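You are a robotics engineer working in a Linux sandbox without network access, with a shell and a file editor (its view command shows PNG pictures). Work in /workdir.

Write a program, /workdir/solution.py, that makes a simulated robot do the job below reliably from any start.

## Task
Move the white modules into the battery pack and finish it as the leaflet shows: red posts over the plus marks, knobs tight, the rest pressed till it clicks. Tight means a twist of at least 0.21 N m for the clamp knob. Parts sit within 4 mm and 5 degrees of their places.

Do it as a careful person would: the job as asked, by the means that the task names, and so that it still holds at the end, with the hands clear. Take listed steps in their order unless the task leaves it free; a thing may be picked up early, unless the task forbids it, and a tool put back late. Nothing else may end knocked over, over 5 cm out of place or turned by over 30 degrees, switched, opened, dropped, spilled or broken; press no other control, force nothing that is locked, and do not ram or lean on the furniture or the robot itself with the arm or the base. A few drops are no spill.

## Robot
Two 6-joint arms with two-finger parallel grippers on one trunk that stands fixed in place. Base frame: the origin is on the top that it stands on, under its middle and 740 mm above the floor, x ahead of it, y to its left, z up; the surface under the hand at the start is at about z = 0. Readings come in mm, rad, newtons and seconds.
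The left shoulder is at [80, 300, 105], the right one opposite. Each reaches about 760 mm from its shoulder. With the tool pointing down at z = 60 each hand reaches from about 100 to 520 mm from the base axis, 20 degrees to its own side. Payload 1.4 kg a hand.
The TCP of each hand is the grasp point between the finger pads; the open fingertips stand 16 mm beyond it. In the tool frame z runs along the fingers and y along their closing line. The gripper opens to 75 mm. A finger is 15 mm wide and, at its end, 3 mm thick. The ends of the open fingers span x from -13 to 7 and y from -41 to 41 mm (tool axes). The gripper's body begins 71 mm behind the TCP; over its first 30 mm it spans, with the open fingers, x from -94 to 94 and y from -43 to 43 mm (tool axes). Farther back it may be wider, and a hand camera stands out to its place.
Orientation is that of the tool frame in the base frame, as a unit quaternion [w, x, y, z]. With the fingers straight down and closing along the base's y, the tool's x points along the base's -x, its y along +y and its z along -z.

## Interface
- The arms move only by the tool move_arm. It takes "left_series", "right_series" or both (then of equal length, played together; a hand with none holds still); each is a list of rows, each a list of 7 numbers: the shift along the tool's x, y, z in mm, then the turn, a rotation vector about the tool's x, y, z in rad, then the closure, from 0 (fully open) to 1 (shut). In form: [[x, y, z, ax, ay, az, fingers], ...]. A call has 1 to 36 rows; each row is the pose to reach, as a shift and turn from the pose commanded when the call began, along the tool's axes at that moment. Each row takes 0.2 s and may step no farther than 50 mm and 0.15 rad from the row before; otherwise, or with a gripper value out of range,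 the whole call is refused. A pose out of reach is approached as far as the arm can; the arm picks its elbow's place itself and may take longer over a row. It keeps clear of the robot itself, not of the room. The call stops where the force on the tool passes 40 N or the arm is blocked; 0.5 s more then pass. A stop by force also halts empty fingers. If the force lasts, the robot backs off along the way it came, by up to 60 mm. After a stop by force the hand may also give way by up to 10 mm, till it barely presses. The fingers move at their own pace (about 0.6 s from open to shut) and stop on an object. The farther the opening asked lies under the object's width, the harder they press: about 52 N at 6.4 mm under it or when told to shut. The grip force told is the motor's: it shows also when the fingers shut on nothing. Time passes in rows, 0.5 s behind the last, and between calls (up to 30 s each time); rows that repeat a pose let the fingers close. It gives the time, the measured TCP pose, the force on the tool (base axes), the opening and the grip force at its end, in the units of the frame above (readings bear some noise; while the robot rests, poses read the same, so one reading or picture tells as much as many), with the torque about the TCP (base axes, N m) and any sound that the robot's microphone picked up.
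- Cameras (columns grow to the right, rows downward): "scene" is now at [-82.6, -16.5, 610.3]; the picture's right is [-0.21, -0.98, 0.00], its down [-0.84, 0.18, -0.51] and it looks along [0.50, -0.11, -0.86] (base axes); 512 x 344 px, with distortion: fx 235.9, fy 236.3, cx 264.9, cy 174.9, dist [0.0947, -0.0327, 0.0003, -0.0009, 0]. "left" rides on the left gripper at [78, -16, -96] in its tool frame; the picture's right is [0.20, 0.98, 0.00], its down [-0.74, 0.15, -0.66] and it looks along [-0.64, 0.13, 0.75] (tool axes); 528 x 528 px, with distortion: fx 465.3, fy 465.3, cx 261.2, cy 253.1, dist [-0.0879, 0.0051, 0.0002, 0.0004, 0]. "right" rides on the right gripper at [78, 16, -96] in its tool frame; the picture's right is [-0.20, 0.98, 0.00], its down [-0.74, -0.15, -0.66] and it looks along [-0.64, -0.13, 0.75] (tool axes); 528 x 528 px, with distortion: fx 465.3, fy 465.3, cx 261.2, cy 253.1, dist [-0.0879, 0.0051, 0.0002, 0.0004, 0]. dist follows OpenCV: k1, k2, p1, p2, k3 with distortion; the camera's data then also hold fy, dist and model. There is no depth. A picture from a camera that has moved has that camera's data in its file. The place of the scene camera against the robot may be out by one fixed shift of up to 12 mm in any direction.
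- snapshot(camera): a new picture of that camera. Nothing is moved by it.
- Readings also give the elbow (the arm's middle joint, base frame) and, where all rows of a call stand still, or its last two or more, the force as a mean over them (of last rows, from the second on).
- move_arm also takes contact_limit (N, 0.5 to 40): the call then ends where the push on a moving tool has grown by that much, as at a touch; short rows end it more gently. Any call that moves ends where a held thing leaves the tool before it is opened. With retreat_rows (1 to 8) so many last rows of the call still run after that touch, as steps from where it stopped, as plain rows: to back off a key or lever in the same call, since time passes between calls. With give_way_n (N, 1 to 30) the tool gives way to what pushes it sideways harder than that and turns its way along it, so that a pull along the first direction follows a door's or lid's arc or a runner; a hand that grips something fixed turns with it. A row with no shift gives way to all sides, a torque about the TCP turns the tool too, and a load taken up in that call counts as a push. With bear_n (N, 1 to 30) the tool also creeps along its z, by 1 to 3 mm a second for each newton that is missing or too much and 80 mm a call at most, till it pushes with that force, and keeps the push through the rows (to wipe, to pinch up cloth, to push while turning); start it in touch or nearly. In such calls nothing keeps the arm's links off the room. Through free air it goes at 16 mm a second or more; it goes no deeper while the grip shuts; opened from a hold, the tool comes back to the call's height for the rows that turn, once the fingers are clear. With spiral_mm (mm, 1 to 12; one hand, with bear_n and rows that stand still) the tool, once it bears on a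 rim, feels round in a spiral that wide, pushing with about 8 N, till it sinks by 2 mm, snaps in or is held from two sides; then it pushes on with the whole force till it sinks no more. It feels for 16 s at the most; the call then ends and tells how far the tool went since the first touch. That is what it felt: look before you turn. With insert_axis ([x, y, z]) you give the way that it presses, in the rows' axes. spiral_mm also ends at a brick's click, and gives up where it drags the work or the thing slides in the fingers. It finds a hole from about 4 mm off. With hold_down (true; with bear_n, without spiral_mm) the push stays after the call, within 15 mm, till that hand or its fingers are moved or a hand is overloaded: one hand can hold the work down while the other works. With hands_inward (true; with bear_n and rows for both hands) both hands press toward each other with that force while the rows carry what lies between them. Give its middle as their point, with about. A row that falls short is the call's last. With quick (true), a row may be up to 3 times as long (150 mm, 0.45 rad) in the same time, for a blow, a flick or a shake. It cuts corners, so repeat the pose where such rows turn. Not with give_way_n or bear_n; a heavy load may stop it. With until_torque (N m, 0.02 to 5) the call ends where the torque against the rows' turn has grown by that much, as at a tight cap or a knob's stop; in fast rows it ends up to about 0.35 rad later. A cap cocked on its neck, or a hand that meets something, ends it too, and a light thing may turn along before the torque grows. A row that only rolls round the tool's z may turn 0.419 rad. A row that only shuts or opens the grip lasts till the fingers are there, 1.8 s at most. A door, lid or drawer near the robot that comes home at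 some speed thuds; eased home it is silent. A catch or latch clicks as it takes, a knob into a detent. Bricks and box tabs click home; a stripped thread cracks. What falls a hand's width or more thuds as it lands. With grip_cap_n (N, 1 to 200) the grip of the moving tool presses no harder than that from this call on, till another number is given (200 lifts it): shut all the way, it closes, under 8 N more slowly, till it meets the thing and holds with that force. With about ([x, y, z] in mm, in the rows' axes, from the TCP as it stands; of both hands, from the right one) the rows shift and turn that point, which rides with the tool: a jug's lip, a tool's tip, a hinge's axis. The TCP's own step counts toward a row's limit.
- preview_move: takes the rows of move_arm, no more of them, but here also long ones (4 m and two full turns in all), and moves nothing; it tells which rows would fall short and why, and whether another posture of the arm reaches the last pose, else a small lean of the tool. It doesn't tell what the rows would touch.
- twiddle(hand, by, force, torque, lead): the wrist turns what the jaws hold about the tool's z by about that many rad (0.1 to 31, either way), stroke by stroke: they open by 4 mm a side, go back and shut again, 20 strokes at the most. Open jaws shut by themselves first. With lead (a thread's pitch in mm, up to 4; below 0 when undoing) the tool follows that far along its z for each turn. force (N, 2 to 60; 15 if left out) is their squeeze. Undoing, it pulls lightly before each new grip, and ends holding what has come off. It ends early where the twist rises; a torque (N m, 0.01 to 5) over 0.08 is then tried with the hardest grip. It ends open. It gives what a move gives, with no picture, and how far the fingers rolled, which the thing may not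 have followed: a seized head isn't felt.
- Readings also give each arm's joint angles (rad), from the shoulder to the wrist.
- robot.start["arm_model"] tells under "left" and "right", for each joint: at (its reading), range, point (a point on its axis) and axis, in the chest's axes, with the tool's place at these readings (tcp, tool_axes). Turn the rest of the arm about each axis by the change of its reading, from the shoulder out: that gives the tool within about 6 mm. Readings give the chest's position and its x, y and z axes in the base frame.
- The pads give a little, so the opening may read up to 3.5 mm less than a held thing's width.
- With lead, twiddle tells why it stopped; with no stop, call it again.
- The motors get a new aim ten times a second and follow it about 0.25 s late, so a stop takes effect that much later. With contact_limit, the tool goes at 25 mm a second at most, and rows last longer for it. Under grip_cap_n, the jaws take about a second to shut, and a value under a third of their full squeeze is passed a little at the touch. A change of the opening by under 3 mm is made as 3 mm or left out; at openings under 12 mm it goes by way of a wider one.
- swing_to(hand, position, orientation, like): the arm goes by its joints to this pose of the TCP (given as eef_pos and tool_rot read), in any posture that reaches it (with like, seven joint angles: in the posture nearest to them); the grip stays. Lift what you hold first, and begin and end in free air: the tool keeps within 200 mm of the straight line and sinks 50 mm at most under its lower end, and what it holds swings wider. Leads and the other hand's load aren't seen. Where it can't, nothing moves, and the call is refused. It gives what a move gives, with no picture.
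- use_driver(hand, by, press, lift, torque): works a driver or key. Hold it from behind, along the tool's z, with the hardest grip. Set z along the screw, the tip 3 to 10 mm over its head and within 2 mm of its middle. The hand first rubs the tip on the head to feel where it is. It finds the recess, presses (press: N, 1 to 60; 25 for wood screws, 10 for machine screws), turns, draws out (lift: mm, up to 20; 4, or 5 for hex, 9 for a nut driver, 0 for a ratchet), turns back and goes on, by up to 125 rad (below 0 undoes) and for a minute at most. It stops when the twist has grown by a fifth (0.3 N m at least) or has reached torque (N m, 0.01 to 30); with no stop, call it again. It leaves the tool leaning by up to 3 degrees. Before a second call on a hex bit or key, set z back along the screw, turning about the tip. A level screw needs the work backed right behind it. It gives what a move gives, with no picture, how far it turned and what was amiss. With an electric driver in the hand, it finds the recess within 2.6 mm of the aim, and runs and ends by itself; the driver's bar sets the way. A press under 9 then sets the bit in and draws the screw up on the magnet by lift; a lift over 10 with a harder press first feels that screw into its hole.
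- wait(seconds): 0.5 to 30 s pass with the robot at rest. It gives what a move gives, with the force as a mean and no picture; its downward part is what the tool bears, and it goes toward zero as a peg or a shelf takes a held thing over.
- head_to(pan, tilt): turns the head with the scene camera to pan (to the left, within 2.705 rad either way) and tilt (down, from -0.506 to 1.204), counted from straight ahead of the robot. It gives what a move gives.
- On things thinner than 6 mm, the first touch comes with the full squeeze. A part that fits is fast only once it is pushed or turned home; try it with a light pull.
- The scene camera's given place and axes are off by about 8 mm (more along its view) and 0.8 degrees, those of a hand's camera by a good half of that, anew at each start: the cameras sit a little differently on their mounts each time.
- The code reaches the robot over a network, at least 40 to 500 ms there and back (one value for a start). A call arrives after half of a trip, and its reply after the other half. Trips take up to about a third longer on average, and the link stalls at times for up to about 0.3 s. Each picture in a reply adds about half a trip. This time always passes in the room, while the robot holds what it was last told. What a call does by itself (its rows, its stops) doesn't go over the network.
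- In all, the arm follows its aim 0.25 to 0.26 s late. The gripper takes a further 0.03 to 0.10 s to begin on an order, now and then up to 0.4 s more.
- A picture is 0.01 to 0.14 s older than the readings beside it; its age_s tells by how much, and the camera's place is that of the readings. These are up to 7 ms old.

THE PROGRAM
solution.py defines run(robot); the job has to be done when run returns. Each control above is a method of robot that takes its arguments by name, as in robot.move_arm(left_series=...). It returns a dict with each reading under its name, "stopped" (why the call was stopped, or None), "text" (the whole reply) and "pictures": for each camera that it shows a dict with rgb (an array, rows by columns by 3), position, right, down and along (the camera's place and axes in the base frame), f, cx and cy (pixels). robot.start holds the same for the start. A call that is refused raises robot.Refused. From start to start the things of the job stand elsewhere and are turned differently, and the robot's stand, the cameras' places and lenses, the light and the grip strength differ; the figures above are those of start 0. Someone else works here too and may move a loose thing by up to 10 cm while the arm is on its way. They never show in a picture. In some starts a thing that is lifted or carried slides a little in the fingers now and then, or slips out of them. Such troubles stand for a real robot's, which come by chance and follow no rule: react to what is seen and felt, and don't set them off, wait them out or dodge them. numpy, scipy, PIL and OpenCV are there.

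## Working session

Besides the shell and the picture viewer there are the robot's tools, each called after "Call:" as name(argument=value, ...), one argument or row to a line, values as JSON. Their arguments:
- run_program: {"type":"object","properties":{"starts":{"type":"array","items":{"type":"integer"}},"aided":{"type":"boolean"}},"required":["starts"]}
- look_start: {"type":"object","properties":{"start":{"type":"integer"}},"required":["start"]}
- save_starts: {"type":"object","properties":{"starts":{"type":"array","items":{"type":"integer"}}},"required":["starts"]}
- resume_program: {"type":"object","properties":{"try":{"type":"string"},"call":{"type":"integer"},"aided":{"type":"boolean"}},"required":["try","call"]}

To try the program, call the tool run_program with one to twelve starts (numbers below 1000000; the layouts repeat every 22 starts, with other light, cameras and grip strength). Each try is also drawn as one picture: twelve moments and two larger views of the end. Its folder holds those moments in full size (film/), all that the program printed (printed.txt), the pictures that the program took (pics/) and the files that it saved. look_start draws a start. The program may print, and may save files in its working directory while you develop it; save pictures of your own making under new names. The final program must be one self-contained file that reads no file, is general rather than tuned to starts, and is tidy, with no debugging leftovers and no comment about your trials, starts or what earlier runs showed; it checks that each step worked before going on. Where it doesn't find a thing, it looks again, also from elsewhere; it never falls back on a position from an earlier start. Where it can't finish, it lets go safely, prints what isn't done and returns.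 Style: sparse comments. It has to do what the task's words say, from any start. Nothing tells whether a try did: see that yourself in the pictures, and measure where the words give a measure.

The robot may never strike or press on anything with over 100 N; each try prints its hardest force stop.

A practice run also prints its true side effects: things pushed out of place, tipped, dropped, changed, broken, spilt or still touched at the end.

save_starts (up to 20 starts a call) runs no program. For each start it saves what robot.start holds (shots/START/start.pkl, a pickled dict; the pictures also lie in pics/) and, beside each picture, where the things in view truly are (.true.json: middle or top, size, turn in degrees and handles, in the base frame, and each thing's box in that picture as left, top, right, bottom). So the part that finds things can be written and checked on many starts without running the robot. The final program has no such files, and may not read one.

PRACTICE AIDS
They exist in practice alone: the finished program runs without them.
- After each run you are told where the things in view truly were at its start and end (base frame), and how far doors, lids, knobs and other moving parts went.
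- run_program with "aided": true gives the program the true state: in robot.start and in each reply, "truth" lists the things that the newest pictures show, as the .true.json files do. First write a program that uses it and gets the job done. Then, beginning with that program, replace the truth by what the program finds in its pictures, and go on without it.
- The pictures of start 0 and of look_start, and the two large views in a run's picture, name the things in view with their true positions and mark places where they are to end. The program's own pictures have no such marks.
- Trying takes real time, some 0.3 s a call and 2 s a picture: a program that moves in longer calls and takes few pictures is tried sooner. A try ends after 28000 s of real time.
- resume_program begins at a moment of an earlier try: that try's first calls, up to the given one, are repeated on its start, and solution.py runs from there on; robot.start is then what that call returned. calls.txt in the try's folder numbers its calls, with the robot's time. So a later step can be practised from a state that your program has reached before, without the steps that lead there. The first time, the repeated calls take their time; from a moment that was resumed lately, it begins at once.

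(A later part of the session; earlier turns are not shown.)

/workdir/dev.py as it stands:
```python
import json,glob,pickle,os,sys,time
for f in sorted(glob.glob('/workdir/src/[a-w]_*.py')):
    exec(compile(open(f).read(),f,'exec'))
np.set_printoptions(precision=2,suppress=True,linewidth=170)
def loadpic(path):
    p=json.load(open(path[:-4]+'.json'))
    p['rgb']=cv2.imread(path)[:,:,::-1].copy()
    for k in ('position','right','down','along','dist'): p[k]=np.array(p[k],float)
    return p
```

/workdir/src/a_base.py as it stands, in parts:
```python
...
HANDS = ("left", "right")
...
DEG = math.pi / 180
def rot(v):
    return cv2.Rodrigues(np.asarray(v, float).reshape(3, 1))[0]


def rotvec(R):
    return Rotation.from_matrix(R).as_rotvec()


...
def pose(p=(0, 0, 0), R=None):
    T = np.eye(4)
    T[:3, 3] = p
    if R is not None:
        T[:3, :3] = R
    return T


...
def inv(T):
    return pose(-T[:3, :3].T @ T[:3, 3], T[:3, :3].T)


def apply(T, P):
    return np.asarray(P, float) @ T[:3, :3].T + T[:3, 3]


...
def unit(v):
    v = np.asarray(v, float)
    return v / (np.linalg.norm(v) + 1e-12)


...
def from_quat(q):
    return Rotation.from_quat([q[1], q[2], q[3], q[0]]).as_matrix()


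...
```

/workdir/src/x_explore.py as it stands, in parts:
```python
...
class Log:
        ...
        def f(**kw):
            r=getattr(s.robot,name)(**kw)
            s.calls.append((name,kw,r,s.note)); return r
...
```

View /workdir/v/m.png

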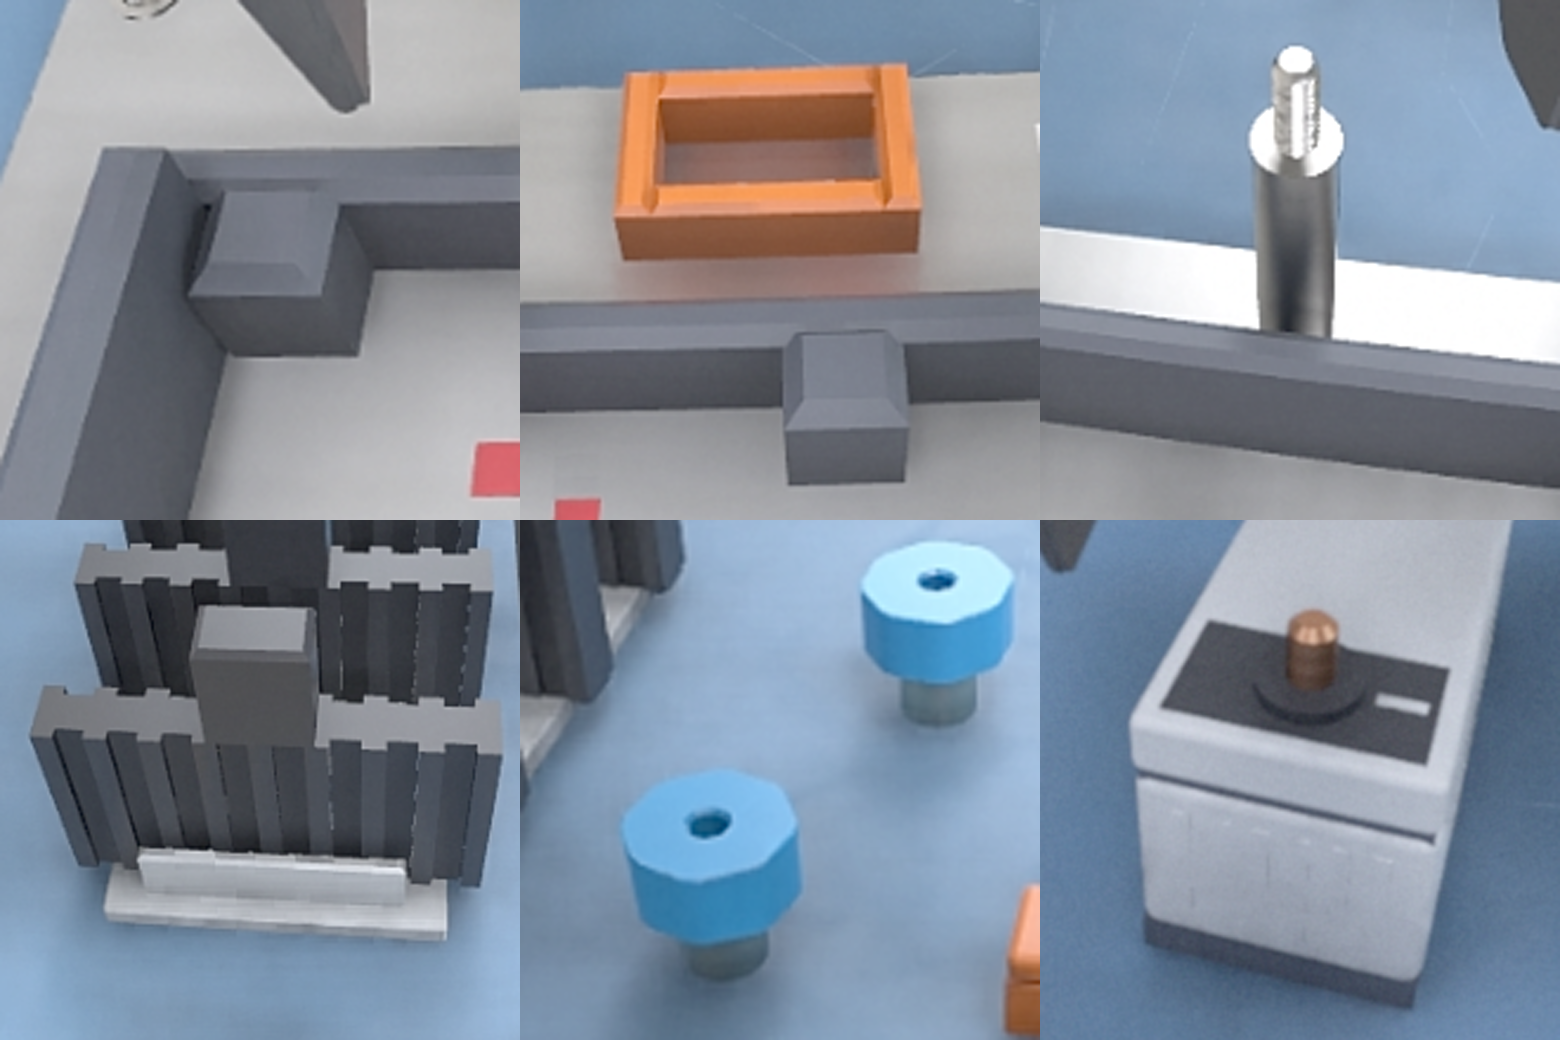

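```bash
cd /workdir; cat > src/b_shapes.py <<'E'


# Shapes: unions of convex solids, each lofted through rings of corners.

# name: hue (deg), its half width, least and most saturation, least and most brightness (the table's is 1)
COLOURS = {
    "any": (0, 180, 0, 9, 0, 9),
    "table": (140, 12, 0.25, 0.75, 0.4, 1.7),
    "sky": (160, 10, 0.45, 2.5, 0.6, 2.0),
    "orange": (-45, 17, 0.55, 2.5, 0.45, 1.8),
    "red": (8, 14, 0.5, 2.5, 0.35, 1.6),
    "green": (-150, 22, 0.4, 2.5, 0.25, 1.4),
    "brass": (-80, 14, 0.35, 2.0, 0.4, 1.9),
    "copper": (-42, 22, 0.2, 1.4, 0.4, 1.9),
    "white": (0, 180, 0, 0.16, 0.95, 3.0),
    "steel": (0, 180, 0, 0.2, 0.65, 3.0),
    "shiny": (0, 180, 0, 0.25, 0.25, 3.0),
    "dark": (0, 180, 0, 0.24, 0.0, 0.8),
}
COLOUR_NAMES = list(COLOURS)
ANY, TABLE = 0, 1


class Solid:
    def __init__(self, rings, colour, rims=True, ribs=True, edges=True, bulk=True):
        """rims, ribs: whether the creases along and across the rings show; bulk: whether things can run into it."""
        rings = np.asarray(rings, float)
        m, n = rings.shape[:2]
        self.corners = rings.reshape(-1, 3)
        self.colour, self.bulk = COLOUR_NAMES.index(colour), bulk
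        k = np.arange(n)
        nxt = (k + 1) % n
        sides = np.cross(rings[1:, nxt] - rings[:-1], rings[1:] - rings[:-1, nxt]).reshape(-1, 3)
        ends = [np.cross(r, r[nxt]).sum(0) for r in (rings[0], rings[-1])]
        normals = np.vstack([sides, ends])
        normals /= np.linalg.norm(normals, axis=1, keepdims=True)
        on = np.vstack([rings[:-1].reshape(-1, 3), rings[0, 0], rings[-1, 0]])
        normals *= np.sign(np.sum(normals * (on - self.corners.mean(0)), axis=1, keepdims=True))
        self.planes = np.column_stack([normals, np.sum(normals * on, axis=1)])
        low, top, rows = (m - 1) * n, (m - 1) * n + 1, []
        thin = np.linalg.norm(rings[-1, 0] - rings[0, 0]) < 0.2
        for j in range(m - 1 if thin else 0, m):
            rows += [(j * n + i, j * n + nxt[i], (j - 1) * n + i if j else low, j * n + i if j < m - 1 else top, rims)
                     for i in k]
        for j in range(0 if thin else m - 1):
            rows += [(j * n + i, (j + 1) * n + i, j * n + (i - 1) % n, j * n + i, ribs) for i in k]
        self.edges = np.array(rows if edges else [], int).reshape(-1, 5)

    def moved(self, T):
        self.corners = apply(T, self.corners)
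        normals = self.planes[:, :3] @ T[:3, :3].T
        self.planes = np.column_stack([normals, self.planes[:, 3] + normals @ T[:3, 3]])
        return self


def oblong(x0, x1, y0, y1, z, cut=0.0):
    if cut:
        return [(x0 + cut, y0, z), (x1 - cut, y0, z), (x1, y0 + cut, z), (x1, y1 - cut, z),
                (x1 - cut, y1, z), (x0 + cut, y1, z), (x0, y1 - cut, z), (x0, y0 + cut, z)]
    return [(x0, y0, z), (x1, y0, z), (x1, y1, z), (x0, y1, z)]


def box(x, y, hx, hy, z0, z1, colour, bevel=0.0, **kw):
    rings = [oblong(x - hx, x + hx, y - hy, y + hy, z) for z in (z0, z1 - bevel)]
    if bevel:
        rings.append(oblong(x - hx + bevel, x + hx - bevel, y - hy + bevel, y + hy - bevel, z1))
    return Solid(rings, colour, **kw)


def pillow(x, y, hx, hy, z0, z1, colour, radius, **kw):
    c = 0.586 * radius
    rings = [oblong(x - hx + i, x + hx - i, y - hy + i, y + hy - i, z, c - 0.586 * i)
             for z, i in ((z0, c), (z0 + c, 0), (z1 - c, 0), (z1, c))]
    return Solid(rings, colour, rims=False, ribs=False, **kw)


def turned(x, y, profile, colour, n=16, **kw):
    a = np.arange(n) * 2 * math.pi / n
    grow = 1.0 if n < 12 else 2 / (1 + math.cos(math.pi / n))
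    rings = [np.column_stack([x + grow * r * np.cos(a), y + grow * r * np.sin(a), z + 0 * a]) for r, z in profile]
    return Solid(rings, colour, **{"ribs": False, **kw})


def mark(x, y, hx, hy, z, colour):
    return box(x, y, hx, hy, z - 0.05, z + 0.05, colour, bulk=False)


def dot(x, y, r, z, colour):
    return turned(x, y, ((r, z - 0.05), (r, z + 0.05)), colour, bulk=False)


def socket(x, y, hx, hy, wall, z0, z1, colour, bevel=1.5):
    walls = []
    for s in (-1, 1):
        for outer, inner in (((x + s * hx, y, 0, hy), (-s * wall, 0)), ((x, y + s * hy, hx, 0), (0, -s * wall))):
            cx, cy, ax, ay = outer
            rings = []
            for z, part in ((z0, 1.0), (z1 - bevel, 1.0), (z1, 1 - bevel / wall)):
                xs = sorted((cx - ax, cx + ax + part * inner[0]))
                ys = sorted((cy - ay, cy + ay + part * inner[1]))
                rings.append(oblong(*xs, *ys, z))
            walls.append(Solid(rings, colour))
    return walls


class Shape:
    def __init__(self, solids):
        self.solids = solids
        corner_at = np.cumsum([0] + [len(s.corners) for s in solids])
        face_at = np.cumsum([0] + [len(s.planes) for s in solids])
        self.corners = np.vstack([s.corners for s in solids])
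        self.planes = np.vstack([s.planes for s in solids])
        self.solid_of_face = np.repeat(np.arange(len(solids)), np.diff(face_at))
        self.edges = np.vstack([s.edges + (c, c, f, f, 0) for s, c, f in zip(solids, corner_at, face_at)])
        self.colours = np.array([s.colour for s in solids])
        self.low, self.high = self.corners.min(0), self.corners.max(0)
        self.middle = (self.low + self.high) / 2
        self.radius = float(np.linalg.norm(self.corners - self.middle, axis=1).max())

    def cast(self, eye, rays):
        """For rays from eye (shape's frame): the inverse depth of the first hit, 0 for a miss, and its solid."""
        den = self.planes[:, 3] - self.planes[:, :3] @ eye
        den[np.abs(den) < 1e-3] = 1e-3
        slopes = (self.planes[:, :3] / den[:, None]).astype(np.float32)
        rays = rays.astype(np.float32)
        front = den < 0
        ids, first = np.unique(self.solid_of_face[front], return_index=True)
        back = ~front & np.isin(self.solid_of_face, ids)
        if not len(ids):
            return np.zeros(len(rays)), np.zeros(len(rays), int)
        enter = np.minimum.reduceat(slopes[front] @ rays.T, first)
        leave = np.maximum.reduceat(slopes[back] @ rays.T, np.unique(self.solid_of_face[back], return_index=True)[1])
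        enter[enter < np.maximum(leave, 0)] = 0
        best = enter.argmax(0)
        return enter[best, np.arange(len(rays))], ids[best]
E
cat > src/d_view.py <<'E'


# Pictures, and the edges that a shape shows in them.

TABLE_RGB = np.array([88.0, 125.0, 170.0])


def lookup(img, uv):
    uv = np.asarray(uv, np.float32)
    grid = uv.reshape(-1, 2)
    pad = -len(grid) % 256
    grid = np.vstack([grid, np.zeros((pad + 256 * (not len(grid)), 2), np.float32)]).reshape(-1, 256, 2)
    out = cv2.remap(img, grid, None, cv2.INTER_LINEAR, borderMode=cv2.BORDER_REPLICATE)
    return out.reshape(-1, *img.shape[2:])[:uv.size // 2].reshape(*uv.shape[:-1], *img.shape[2:])


def table_colour(rgb):
    """The median colour of the blue top and the share of the picture that it fills."""
    c = rgb[::4, ::4].reshape(-1, 3).astype(float) + 10
    u, v = np.log(c[:, 0] / c[:, 1]), np.log(c[:, 2] / c[:, 1])
    blue = (v - u > 0.33) & (u > -0.75) & (u < -0.08) & (v > 0.05) & (c[:, 1] > 55)
    return (np.median(c[blue], axis=0) - 10, blue.mean()) if blue.sum() > 50 else (TABLE_RGB, 0.0)


class View:
    def __init__(self, picture, table=None):
        rgb = np.ascontiguousarray(picture["rgb"], np.uint8)
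        self.h, self.w = rgb.shape[:2]
        self.f = np.array([picture["f"], picture.get("fy", picture["f"])], float)
        self.c = np.array([picture["cx"], picture["cy"]], float)
        self.K = np.array([[self.f[0], 0, self.c[0]], [0, self.f[1], self.c[1]], [0, 0, 1]])
        dist = np.asarray(picture.get("dist", np.zeros(5)), float)
        mx, my = cv2.initUndistortRectifyMap(self.K, dist, None, self.K, (self.w, self.h), cv2.CV_32FC1)
        self.valid = ((mx > 1) & (my > 1) & (mx < self.w - 2) & (my < self.h - 2)).astype(np.float32)
        self.valid[[0, 1, -2, -1]] = self.valid[:, [0, 1, -2, -1]] = 0
        gain = (TABLE_RGB / (table_colour(rgb)[0] if table is None else table)).astype(np.float32)
        self.rgb = cv2.remap(rgb.astype(np.float32), mx, my, cv2.INTER_CUBIC, borderMode=cv2.BORDER_REPLICATE) * gain
        c = np.maximum(cv2.GaussianBlur(self.rgb, (0, 0), 0.6), 0) + 10
        u, v = np.log(c[..., 0] / c[..., 1]), np.log(c[..., 2] / c[..., 1])
        burnt = cv2.remap(rgb.min(2), mx, my, cv2.INTER_LINEAR) > 235
        self.hue, self.sat = np.degrees(np.arctan2(v, u)), np.where(burnt, 0, np.hypot(u, v))
        self.light = np.log(c.mean(2) / (TABLE_RGB.mean() + 10))
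        axes = np.column_stack([picture["right"], picture["down"], picture["along"]])
        left, _, right = np.linalg.svd(axes)
        self.told = pose(picture["position"], left @ right)
        self.maps = {}

    def like(self, colour):
        """How well each pixel fits a colour, from 0 to 1."""
        colour = COLOUR_NAMES[colour] if not isinstance(colour, str) else colour
        if colour not in self.maps:
            hue, spread, s0, s1, l0, l1 = COLOURS[colour]
            off = np.maximum(np.abs((self.hue - hue + 180) % 360 - 180) - spread, 0) / 8
            pale = np.maximum(np.maximum(s0 - self.sat, self.sat - s1), 0) / (0.05 + 0.12 * s0)
            dim = np.maximum(np.maximum(math.log(l0 + 0.01) - self.light, self.light - math.log(l1)), 0) / 0.16
            self.maps[colour] = np.exp(-0.5 * (off ** 2 + pale ** 2 + dim ** 2)).astype(np.float32)
        return self.maps[colour]

    def likes(self, colours, uv):
        out = np.ones(uv.shape[:-1], np.float32)
        for c in np.unique(colours):
            if c != ANY:
                out[colours == c] = lookup(self.like(c), uv[colours == c])
        return out

    def project(self, P):
        return P[..., :2] / np.maximum(P[..., 2:], 1.0) * self.f + self.c

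    def rays(self, uv):
        uv = np.asarray(uv, float)
        return np.concatenate([(uv - self.c) / self.f, np.ones(uv.shape[:-1] + (1,))], -1)

    def on_level(self, camera, uv, z):
        d = self.rays(uv) @ camera[:3, :3].T
        return camera[:3, 3] + d * ((z - camera[2, 3]) / np.minimum(d[..., 2:], -0.02))


def cast(rays, camera, scene):
    """Inverse depth, colour and index of what rays (camera's frame) hit in scene, a list of (shape, pose)."""
    near = np.maximum(-(rays @ camera[2, :3]) / max(camera[2, 3], 1.0), 0)
    colour = np.where(near > 1 / 1100, TABLE, ANY)
    which = np.full(len(rays), -1)
    lengths = np.linalg.norm(rays, axis=1)
    for k, (shape, T) in enumerate(scene):
        M = inv(T) @ camera
        to = (shape.middle - M[:3, 3]) @ M[:3, :3]
        gap = to @ to - shape.radius ** 2
        rows = np.flatnonzero(rays @ to > math.sqrt(gap) * lengths) if gap > 0 else np.arange(len(rays))
        if len(rows):
            w, solid = shape.cast(M[:3, 3], rays[rows] @ M[:3, :3].T)
            hit = w > near[rows]
            rows = rows[hit]
            near[rows], colour[rows], which[rows] = w[hit], shape.colours[solid[hit]], k
    return near, colour, which


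class Edges:
    """Points on the edges that scene[index] shows, with their normals in the picture and the colours beside them."""

    def __init__(self, view, camera, scene, index, step=4.0, most=700, border=0):
        shape, T = scene[index]
        M = inv(camera) @ T
        front = shape.planes[:, :3] @ inv(M)[:3, 3] > shape.planes[:, 3]
        a, b, f1, f2, crease = shape.edges.T
        P = apply(M, shape.corners)
        ids = np.flatnonzero(((front[f1] != front[f2]) | (front[f1] & (crease > 0))) & (np.maximum(P[a, 2], P[b, 2]) > 30))
        A, B = P[a[ids]], P[b[ids]]
        span = np.linalg.norm(view.f * (B - A)[:, :2] - (view.project((A + B) / 2) - view.c) * (B - A)[:, 2:], axis=1)
        count = span / np.maximum((A + B)[:, 2] / 2, 30) / step
        count = np.where(count > 0.35, np.clip(np.round(count), 1, 300), 0).astype(int)
        edge = np.repeat(ids, count)
        t = (np.arange(count.sum()) - np.repeat(np.cumsum(count) - count, count) + 0.5) / np.repeat(count, count)
        along = P[b[edge]] - P[a[edge]]
        Q = P[a[edge]] + t[:, None] * along
        uv = view.project(Q)
        d = view.project(Q + 1e-3 * along) - uv
        normal = np.column_stack([-d[:, 1], d[:, 0]]) / (np.linalg.norm(d, axis=1, keepdims=True) + 1e-12)
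        keep = (Q[:, 2] > 30) & (uv.min(1) > -border) & (uv[:, 0] < view.w + border) & (uv[:, 1] < view.h + border)
        keep = np.flatnonzero(keep if border else keep & (lookup(view.valid, uv) > 0.99))
        edge, t, Q, uv, normal = edge[keep], t[keep], Q[keep], uv[keep], normal[keep]

        reach = np.array([0, -0.7, 0.7, -2.2, 2.2])[:, None, None]
        near, colour, which = (v.reshape(5, -1) for v in cast(view.rays(uv + reach * normal).reshape(-1, 3), camera, scene))
        own = 1 / Q[:, 2]
        kink = np.abs(near[1] + near[2] - 2 * own) * view.f[0] / (0.7 * own)
        keep = (near[0] < 1 / (Q[:, 2] - 0.3)) & ((which[1] == index) | (which[2] == index))
        keep &= (near[3:].max(0) < 1 / (Q[:, 2] - 4)) | np.all((which[3:] == index) | (near[3:] < own), axis=0)
        keep &= (colour[1] != colour[2]) | (kink > 0.5)
        keep &= (colour[3] != colour[4]) | (colour[1] == colour[2])
        keep &= (colour[1] == colour[3]) & (colour[2] == colour[4])
        keep = np.flatnonzero(keep)
        self.thinned = max(1.0, len(keep) / most)
        keep = keep[(np.arange(min(most, len(keep))) * self.thinned).astype(int)]
        self.edge, self.t, self.uv, self.normal = edge[keep], t[keep], uv[keep], normal[keep]
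        self.points = apply(inv(M), Q[keep])
        self.left, self.right = colour[3, keep], colour[4, keep]
        self.telling = self.left != self.right

    def __len__(self):
        return len(self.t)

    def search(self, view, reach, keep=3):
        """The likeliest places of each edge along its normal, and how well they fit."""
        s = np.arange(-reach - 3, reach + 3.1, 0.5)
        line = self.uv[:, None] + s[None, :, None] * self.normal[:, None]
        aside = 1.2 * self.normal[:, None, ::-1] * (1, -1)
        rgb = (lookup(view.rgb, line) + lookup(view.rgb, line + aside) + lookup(view.rgb, line - aside)) / 3
        grad = np.linalg.norm(rgb[:, 7:-1 - 2] + rgb[:, 6:-2 - 2] - rgb[:, 4:-4 - 2] - rgb[:, 3:-5 - 2], axis=2) / 3
        line, s = line[:, 5:-5], s[6:-6]
        level = rgb[:, 6:-6].mean(2)
        before, here, after = grad[:, :-2], grad[:, 1:-1], grad[:, 2:]
        line = line[:, 1:-1]
        off = 2.5 * self.normal[:, None]
        score = (view.likes(self.left, line - off) + 0.02) * (view.likes(self.right, line + off) + 0.02)
        floor = (2.5 + 0.04 * level) ** 2
        score = score * here ** 2 / (here ** 2 + floor * np.where(self.telling, 4, 1)[:, None])
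        score *= (here >= before) & (here > after) & (lookup(view.valid, line) > 0.99)
        place = s + 0.25 * np.clip((after - before) / np.maximum(2 * here - before - after, 1e-6), -1, 1)
        best = np.argsort(-score, axis=1)[:, :keep]
        self.found, self.score = np.take_along_axis(place, best, 1), np.take_along_axis(score, best, 1)
        self.score[~self.telling] *= 0.5
        return self

    def errors(self, view, M, sigma):
        """The points in the camera's frame at pose M, how far each lies off its found edge, and its weight."""
        Q = apply(M, self.points)
        r = self.found - np.sum((view.project(Q) - self.uv) * self.normal, axis=1)[:, None]
        w = self.score * np.exp(-0.5 * (r / sigma) ** 2)
        total = w.sum(1)
        return Q, (w * r).sum(1) / (total + 1e-9), total / (total + 0.15)

    def jacobian(self, view, Q):
        """Derivatives of the errors by a shift and a turn of the points, in the camera's frame."""
        g = self.normal * view.f / Q[:, 2:]
        g = np.column_stack([g, -np.sum(g * Q[:, :2], axis=1) / Q[:, 2]])
        return np.hstack([g, np.cross(Q, g)])

    def agreement(self, view, uv, gap=2.5):
        """How well the colours beside the edges fit if these stand at uv (edges by guesses by 2), for each guess."""
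        k = self.telling
        off = gap * self.normal[k][:, None]
        fit = view.likes(self.left[k], uv[k] - off) * view.likes(self.right[k], uv[k] + off)
        swapped = view.likes(self.left[k], uv[k] + off) * view.likes(self.right[k], uv[k] - off)
        inside = lookup(view.valid, uv[k])
        return ((fit - 0.7 * swapped * fit) * inside).sum(0) / (0.5 * inside.sum(0) + 0.5 * k.sum() + 1e-6)
E
cat > fitgeo.py <<'E'
exec(open('dev.py').read())
def twist(x): return pose(x[:3],rot(x[3:]))
def draw(view,items,scale=1):
    im=np.clip(view.rgb,0,255).astype(np.uint8)[:,:,::-1].copy()
    im=cv2.resize(im,None,fx=scale,fy=scale,interpolation=cv2.INTER_CUBIC)
    for uv,w in items:
        for p,a in zip(uv,w):
            cv2.circle(im,(int((p[0]+0.5)*scale*16-8),int((p[1]+0.5)*scale*16-8)),12,(0,255,0) if a>0.4 else (255,0,255),-1,cv2.LINE_AA,4)
    return im
def coarse(view,cam,scene,index,R=60,rolls=(-4,-2,0,2,4)):
    E=Edges(view,cam,scene,index,step=6,most=300,border=30)
    best=(-1,None)
    Q=apply(inv(cam)@scene[index][1],E.points)
    g=np.arange(-R,R+1,4.0)/view.f[0]
    V=np.array([(a,b,c*DEG) for a in g for b in g for c in rolls])
    Rs=Rotation.from_rotvec(V).as_matrix()
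    uv=view.project(np.einsum('gij,nj->ngi',Rs,Q))
    sc=E.agreement(view,uv,3.5)
    k=sc.argmax()
    return cam@pose((0,0,0),Rs[k].T),sc[k]
def refine(view,cam,scene,index,sched=((14,6),(8,3),(4,1.2),(3,0.7)),prior=(10,0.08)):
    "camera pose against one shape"
    for reach,sig in sched:
        E=Edges(view,cam,scene,index)
        if len(E)<10: return cam,E,np.zeros(len(E)),None
        E.search(view,reach)
        for it in range(4):
            Q,r,w=E.errors(view,inv(cam)@scene[index][1],sig*(1.5 if it==0 else 1))
            J=E.jacobian(view,Q)
            H=J.T@(J*w[:,None])/sig**2+np.diag([1/prior[0]**2]*3+[1/prior[1]**2]*3)*10
            x=np.linalg.solve(H,J.T@(w*r)/sig**2)
            cam=cam@inv(twist(x))
    return cam,E,w,r
def fit_params(build,p,free,obs,rounds=3,sched=((5,2),(4,1.2),(3,0.8)),sd=2.0,others=lambda o:[]):
    "obs: dicts with view, cam, T; moves cam and p"
    for reach,sig in sched:
        sh=build(p)
        dC=[]
        for k in free:
            q=dict(p);q[k]+=0.01;dC.append((build(q).corners-sh.corners)/0.01)
        dC=np.array(dC)
        Es=[]
        for o in obs:
            E=Edges(o['view'],o['cam'],[(sh,o['T'])]+o.get('others',[]),0,step=3,most=1500).search(o['view'],reach)
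            a,b=sh.edges[E.edge,0],sh.edges[E.edge,1]
            E.dP=dC[:,a]*(1-E.t)[None,:,None]+dC[:,b]*E.t[None,:,None]; Es.append(E)
        tot=np.zeros(len(free))
        for it in range(rounds):
            H=np.eye(len(free))/sd**2*10;g=-tot/sd**2*10;keep=[]
            for o,E in zip(obs,Es):
                M=inv(o['cam'])@o['T']
                Q,r,w=E.errors(o['view'],M,sig);J=E.jacobian(o['view'],Q)
                Jp=np.einsum('ni,pni->np',J[:,:3]@M[:3,:3],E.dP)
                w=w/sig**2;pr=o.get('prior',(10,0.08))
                A=J.T@(J*w[:,None])+np.diag([1/pr[0]**2]*3+[1/pr[1]**2]*3)*10;B=J.T@(Jp*w[:,None]);Ai=np.linalg.inv(A);bc=J.T@(w*r)
                if 'anchor' in o:
                    D=inv(o['cam'])@o['anchor'];bc=bc-np.concatenate([D[:3,3]/pr[0]**2,rotvec(D[:3,:3])/pr[1]**2])*10
                H+=Jp.T@(Jp*w[:,None])-B.T@Ai@B;g+=Jp.T@(w*r)-B.T@Ai@bc;keep.append((Ai,B,bc))
                o['E'],o['w'],o['r']=E,w*sig**2,r
            dp=np.linalg.solve(H,g);tot+=dp
            for o,E,(Ai,B,bc) in zip(obs,Es,keep):
                o['cam']=o['cam']@inv(twist(Ai@(bc-B@dp)));E.points=E.points+np.einsum('p,pni->ni',dp,E.dP)
        for k,d in zip(free,tot): p[k]+=d
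    s=np.sqrt(np.diag(np.linalg.inv(H)))
    print(' '.join(f'{k}={p[k]:.2f}({e:.2f})' for k,e in zip(free,s)))
    print('inlier',np.mean([o['w'].mean() for o in obs]),'rms',np.mean([np.sqrt((o['w']*o['r']**2).sum()/o['w'].sum()) for o in obs]))
    return p
def show(obs,out,cols=3,scale=1,half=None):
    ims=[]
    for o in obs:
        v=o['view'];uv=v.project(apply(inv(o['cam'])@o['T'],o['E'].points))
        if half:
            s=int(260/half);im=draw(v,[(uv,o['w'])],s);c=((uv.min(0)+uv.max(0))/2*s).astype(int)
            im=cv2.copyMakeBorder(im,260,260,260,260,cv2.BORDER_CONSTANT)[c[1]:c[1]+520,c[0]:c[0]+520]
        else: im=draw(v,[(uv,o['w'])],scale)
        ims.append(im[::-1,::-1])
    while len(ims)%cols: ims.append(np.zeros_like(ims[0]))
    cv2.imwrite(out,np.vstack([np.hstack(ims[i:i+cols]) for i in range(0,len(ims),cols)]))
CAM0 = {"left": pose((78.3,-16.2,-95.4), np.array([[0.203,-0.738,-0.643],[0.979,0.152,0.134],[0,-0.657,0.754]])),
       "right": pose((78.2,16.3,-98.0), np.array([[-0.203,-0.738,-0.643],[0.979,-0.152,-0.134],[0,-0.657,0.754]]))}
for h in HANDS:
    u,_,vt=np.linalg.svd(CAM0[h][:3,:3]);CAM0[h][:3,:3]=u@vt
def reading(r,h): return pose(r[h+'_eef_pos'],from_quat(r[h+'_tool_rot']))
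E
cat > t4.py <<'E'
exec(open('fitgeo.py').read())
# mean camera mounts as told, and the fingertips' places over many starts
for h in HANDS:
    Ms=[];tips=[]
    for s in range(20):
        d=pickle.load(open(f'shots/{s}/start.pkl','rb'));v=View(d['pictures'][h]);Ms.append(inv(reading(d,h))@v.told)
    Ms=np.array(Ms);print(h,Ms.mean(0)[:3].round(4).tolist(),Ms.std(0)[:3,3])
# triangulate hand-picked finger points (left hand, start 3) from openings 75, 30, 0
st,calls=pickle.load(open(f'runs/005_start3/log.pkl','rb'))
p=st['pictures']['left'];K=np.array([[p['f'],0,p['cx']],[0,p['fy'],p['cy']],[0,0,1]])
def tri(side,obs):
    A=np.zeros((3,3));b=np.zeros(3)
    for gap,uv in obs:
        n=cv2.undistortPoints(np.array([[uv]],float),K,np.array(p['dist']))[0,0]
        d=unit(CAM0['left'][:3,:3]@np.r_[n,1]);o=CAM0['left'][:3,3]-(0,side*gap/2,0)
        P=np.eye(3)-np.outer(d,d);A+=P;b+=P@o
    return np.linalg.solve(A,b)
print('tip',tri(-1,[(75,(119,189)),(30,(726-528,202)),(0,(1308-1056,210))]),tri(1,[(75,(382,232)),(30,(838-528,220)),(0,(1315-1056,211))]))
print('knee',tri(-1,[(75,(72,247)),(30,(690-528,264)),(0,(1286-1056,273))]),tri(1,[(75,(423,298)),(30,(873-528,290)),(0,(1338-1056,281))]))
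print('shoulder',tri(-1,[(30,(553-528,413)),(0,(1174-1056,423))]),tri(1,[(30,(968-528,425)),(0,(1424-1056,425))]))
print('top',tri(-1,[(30,(538-528,457)),(0,(1166-1056,470))]))
print('back tip',tri(1,[(75,(365,258)),(30,(824-528,245))]))
print('slit',tri(-1,[(75,(17,412)),(30,(677-528,427)),(0,(1294-1056,437))]),tri(1,[(75,(462,454)),(30,(883-528,446)),(0,(1327-1056,438))]))
E
python3 t4.py
```

```text
left [[0.2033, -0.7385, -0.6428, 78.338], [0.9791, 0.1531, 0.1337, -16.1459], [-0.0003, -0.6566, 0.7542, -95.438]] [0.36 0.46 0.19]
right [[-0.2025, -0.7386, -0.643, 78.1154], [0.9793, -0.1525, -0.1333, 16.1769], [0.0004, -0.6567, 0.7541, -97.8887]] [0.29 0.31 0.25]
tip [ 1.36 -3.07 12.6 ] [ 1.35 -0.78 12.92]
knee [  1.16  -8.31 -13.97] [  1.02   5.55 -13.53]
shoulder [  4.84 -24.96 -57.5 ] [  3.85  19.65 -51.51]
top [  5.38 -24.48 -65.35]
back tip [-9.54 -2.11 13.39]
slit [  2.29  -4.73 -56.19] [  2.31   1.57 -55.76]
```

```bash
cd /workdir; cat > t5.py <<'E'
exec(open('fitgeo.py').read())
p=dict(zt=16,x0t=-9.5,x1t=1.5,tt=2.4,zk=-10.5,x0k=-20,x1k=1.5,tk=7,ik=0.2,zs=-52,x0s=-45,x1s=4.5,ts=22,is_=3,it=0.0,c=1.0)
def finger(p,gap):
    out=[]
    for s in (-1,1):
        def ring(z,x0,x1,i,t):
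            ys=sorted((s*(gap/2+i),s*(gap/2+t)));return oblong(x0,x1,*ys,z)
        T=ring(p['zt'],p['x0t'],p['x1t'],p['it'],p['tt']);K=ring(p['zk'],p['x0k'],p['x1k'],p['ik'],p['tk']);S=ring(p['zs'],p['x0s'],p['x1s'],p['is_'],p['ts'])
        out+=[Solid([K,T],'dark',rims=False,ribs=False),Solid([S,K],'dark',rims=False,ribs=False)]
    return Shape(out)
G=[]
for s in (3,5,10,17):
    st,calls=pickle.load(open(f'runs/005_start{s}/log.pkl','rb'))
    for h in HANDS:
        tb=table_colour(st['pictures'][h]['rgb'])[0]
        G.append(dict(h=h,s=s,cam=CAM0[h].copy(),pics=[(View(r['pictures'][h],tb),note[2][h][h+'_finger_gap']) for n,kw,r,note in calls if note and note[0]=='finger' and kw['camera']==h][:5]))
for s in range(20):
    if s in (3,5,10,17): continue
    d=pickle.load(open(f'shots/{s}/start.pkl','rb'))
    for h in HANDS: G.append(dict(h=h,s=s,cam=CAM0[h].copy(),pics=[(View(d['pictures'][h]),75.0)]))
UP=pose((0,0,5000))
def edges(v,cam,sh,**k):
    E=Edges(v,UP@cam,[(sh,UP)],0,**k)
    m=(E.points[:,2]>-42)&E.telling
    for a in ('edge','t','uv','normal','points','left','right','telling'): setattr(E,a,getattr(E,a)[m])
    return E
for g in G:
    v,gap=g['pics'][0];E=edges(v,g['cam'],finger(p,gap))
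    D=np.array([(a,b,c) for a in range(-9,10) for b in range(-9,10) for c in range(-9,10)],float)
    Q=apply(inv(g['cam']),E.points[::2])[:,None]+D[None]
    uv=v.project(Q);n=E.normal[::2][:,None]*np.where(E.left[::2]==COLOUR_NAMES.index('dark'),1,-1)[:,None,None]
    sc=np.tanh((lookup(v.light,uv+3*n)-lookup(v.light,uv-3*n))*3).mean(0)
    g['cam']=g['cam']@pose(-D[sc.argmax()])
free=[k for k in p if k not in('c','zs','it','zt')]
for reach,sig in ((10,5),(6,3),(4,1.5),(3,1),(3,0.8),(3,0.8)):
  for it in range(2):
    H=np.eye(len(free))/25;gv=np.zeros(len(free));keep=[];cache={}
    for g in G:
        A=np.diag([1/2.6**2]*3+[1/0.005**2]*3);D=inv(g['cam'])@CAM0[g['h']];bc=-A@np.r_[D[:3,3],rotvec(D[:3,:3])];B=np.zeros((6,len(free)));g['o']=[]
        for v,gap in g['pics']:
            if gap not in cache:
                sh=finger(p,gap);cache[gap]=sh,np.array([(finger({**p,k:p[k]+0.01},gap).corners-sh.corners)/0.01 for k in free])
            sh,dC=cache[gap]
            E=edges(v,g['cam'],sh).search(v,reach);a,b=sh.edges[E.edge,0],sh.edges[E.edge,1]
            dP=dC[:,a]*(1-E.t)[None,:,None]+dC[:,b]*E.t[None,:,None]
            M=inv(g['cam']);Q,r,w=E.errors(v,M,sig);J=E.jacobian(v,Q);Jp=np.einsum('ni,pni->np',J[:,:3]@M[:3,:3],dP)
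            g['o'].append(dict(view=v,cam=g['cam'],T=np.eye(4),E=E,w=w,r=r));w=w/sig**2/20
            A=A+J.T@(J*w[:,None]);B+=J.T@(Jp*w[:,None]);bc=bc+J.T@(w*r);H+=Jp.T@(Jp*w[:,None]);gv+=Jp.T@(w*r)
        Ai=np.linalg.inv(A);H-=B.T@Ai@B;gv-=B.T@Ai@bc;keep.append((Ai,B,bc))
    dp=np.linalg.solve(H,gv)
    for g,(Ai,B,bc) in zip(G,keep): g['cam']=g['cam']@inv(twist(Ai@(bc-B@dp)))
    for k,d in zip(free,dp): p[k]+=d
print({k:round(float(v),2) for k,v in p.items()})
R=[]
for g in G:
    o=g['o'][0];R.append(np.r_[g['cam'][:3,3]-CAM0[g['h']][:3,3],rotvec(g['cam'][:3,:3]@CAM0[g['h']][:3,:3].T)/DEG,o['w'].mean(),np.sqrt((o['w']*o['r']**2).sum()/o['w'].sum())])
R=np.array(R);print(R[:8]);print(R[::2].mean(0),R[1::2].mean(0),R.std(0),np.abs(R).max(0))
pickle.dump({(g['s'],g['h']):g['cam'] for g in G},open('mounts.pkl','wb'))
show([G[0]['o'][0],G[0]['o'][2],G[3]['o'][4],G[9]['o'][0],G[12]['o'][0],G[17]['o'][0]],'v/m.png')
E
time python3 t5.py
```

```text
{'zt': 16.0, 'x0t': -5.68, 'x1t': 6.02, 'tt': 2.9, 'zk': -11.4, 'x0k': -30.35, 'x1k': 6.19, 'tk': 7.7, 'ik': 0.85, 'zs': -52.0, 'x0s': -53.47, 'x1s': 6.34, 'ts': 24.5, 'is_': 2.01, 'it': 0.0, 'c': 1.0}
[[ 5.51  1.36  1.45 -0.31  0.15  0.11  0.8   0.37]
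 [-2.95  2.44  2.44 -0.48 -0.03 -0.23  0.77  0.46]
 [ 4.53 -1.   -1.53  0.08  0.18  0.11  0.81  0.39]
 [ 0.2  -1.19  3.75 -0.5   0.1  -0.21  0.79  0.44]
 [-2.33  1.41 -5.02 -0.34 -0.15 -0.03  0.8   0.35]
 [ 1.59 -1.69  5.66 -0.02 -0.05 -0.08  0.78  0.46]
 [ 4.38 -2.45 -8.74 -0.11  0.01 -0.15  0.81  0.37]
 [-0.42  2.63  5.09 -0.24 -0.    0.18  0.79  0.38]]
[-0.13  0.32  0.21 -0.05  0.02  0.03  0.76  0.45] [ 0.15  0.73  3.09 -0.1   0.04 -0.04  0.7   0.47] [3.33 2.62 3.79 0.2  0.08 0.13 0.12 0.09] [6.73 7.16 8.74 0.5  0.21 0.27 0.81 0.82]
real	0m9.977s
user	0m8.638s
sys	0m1.490s
```

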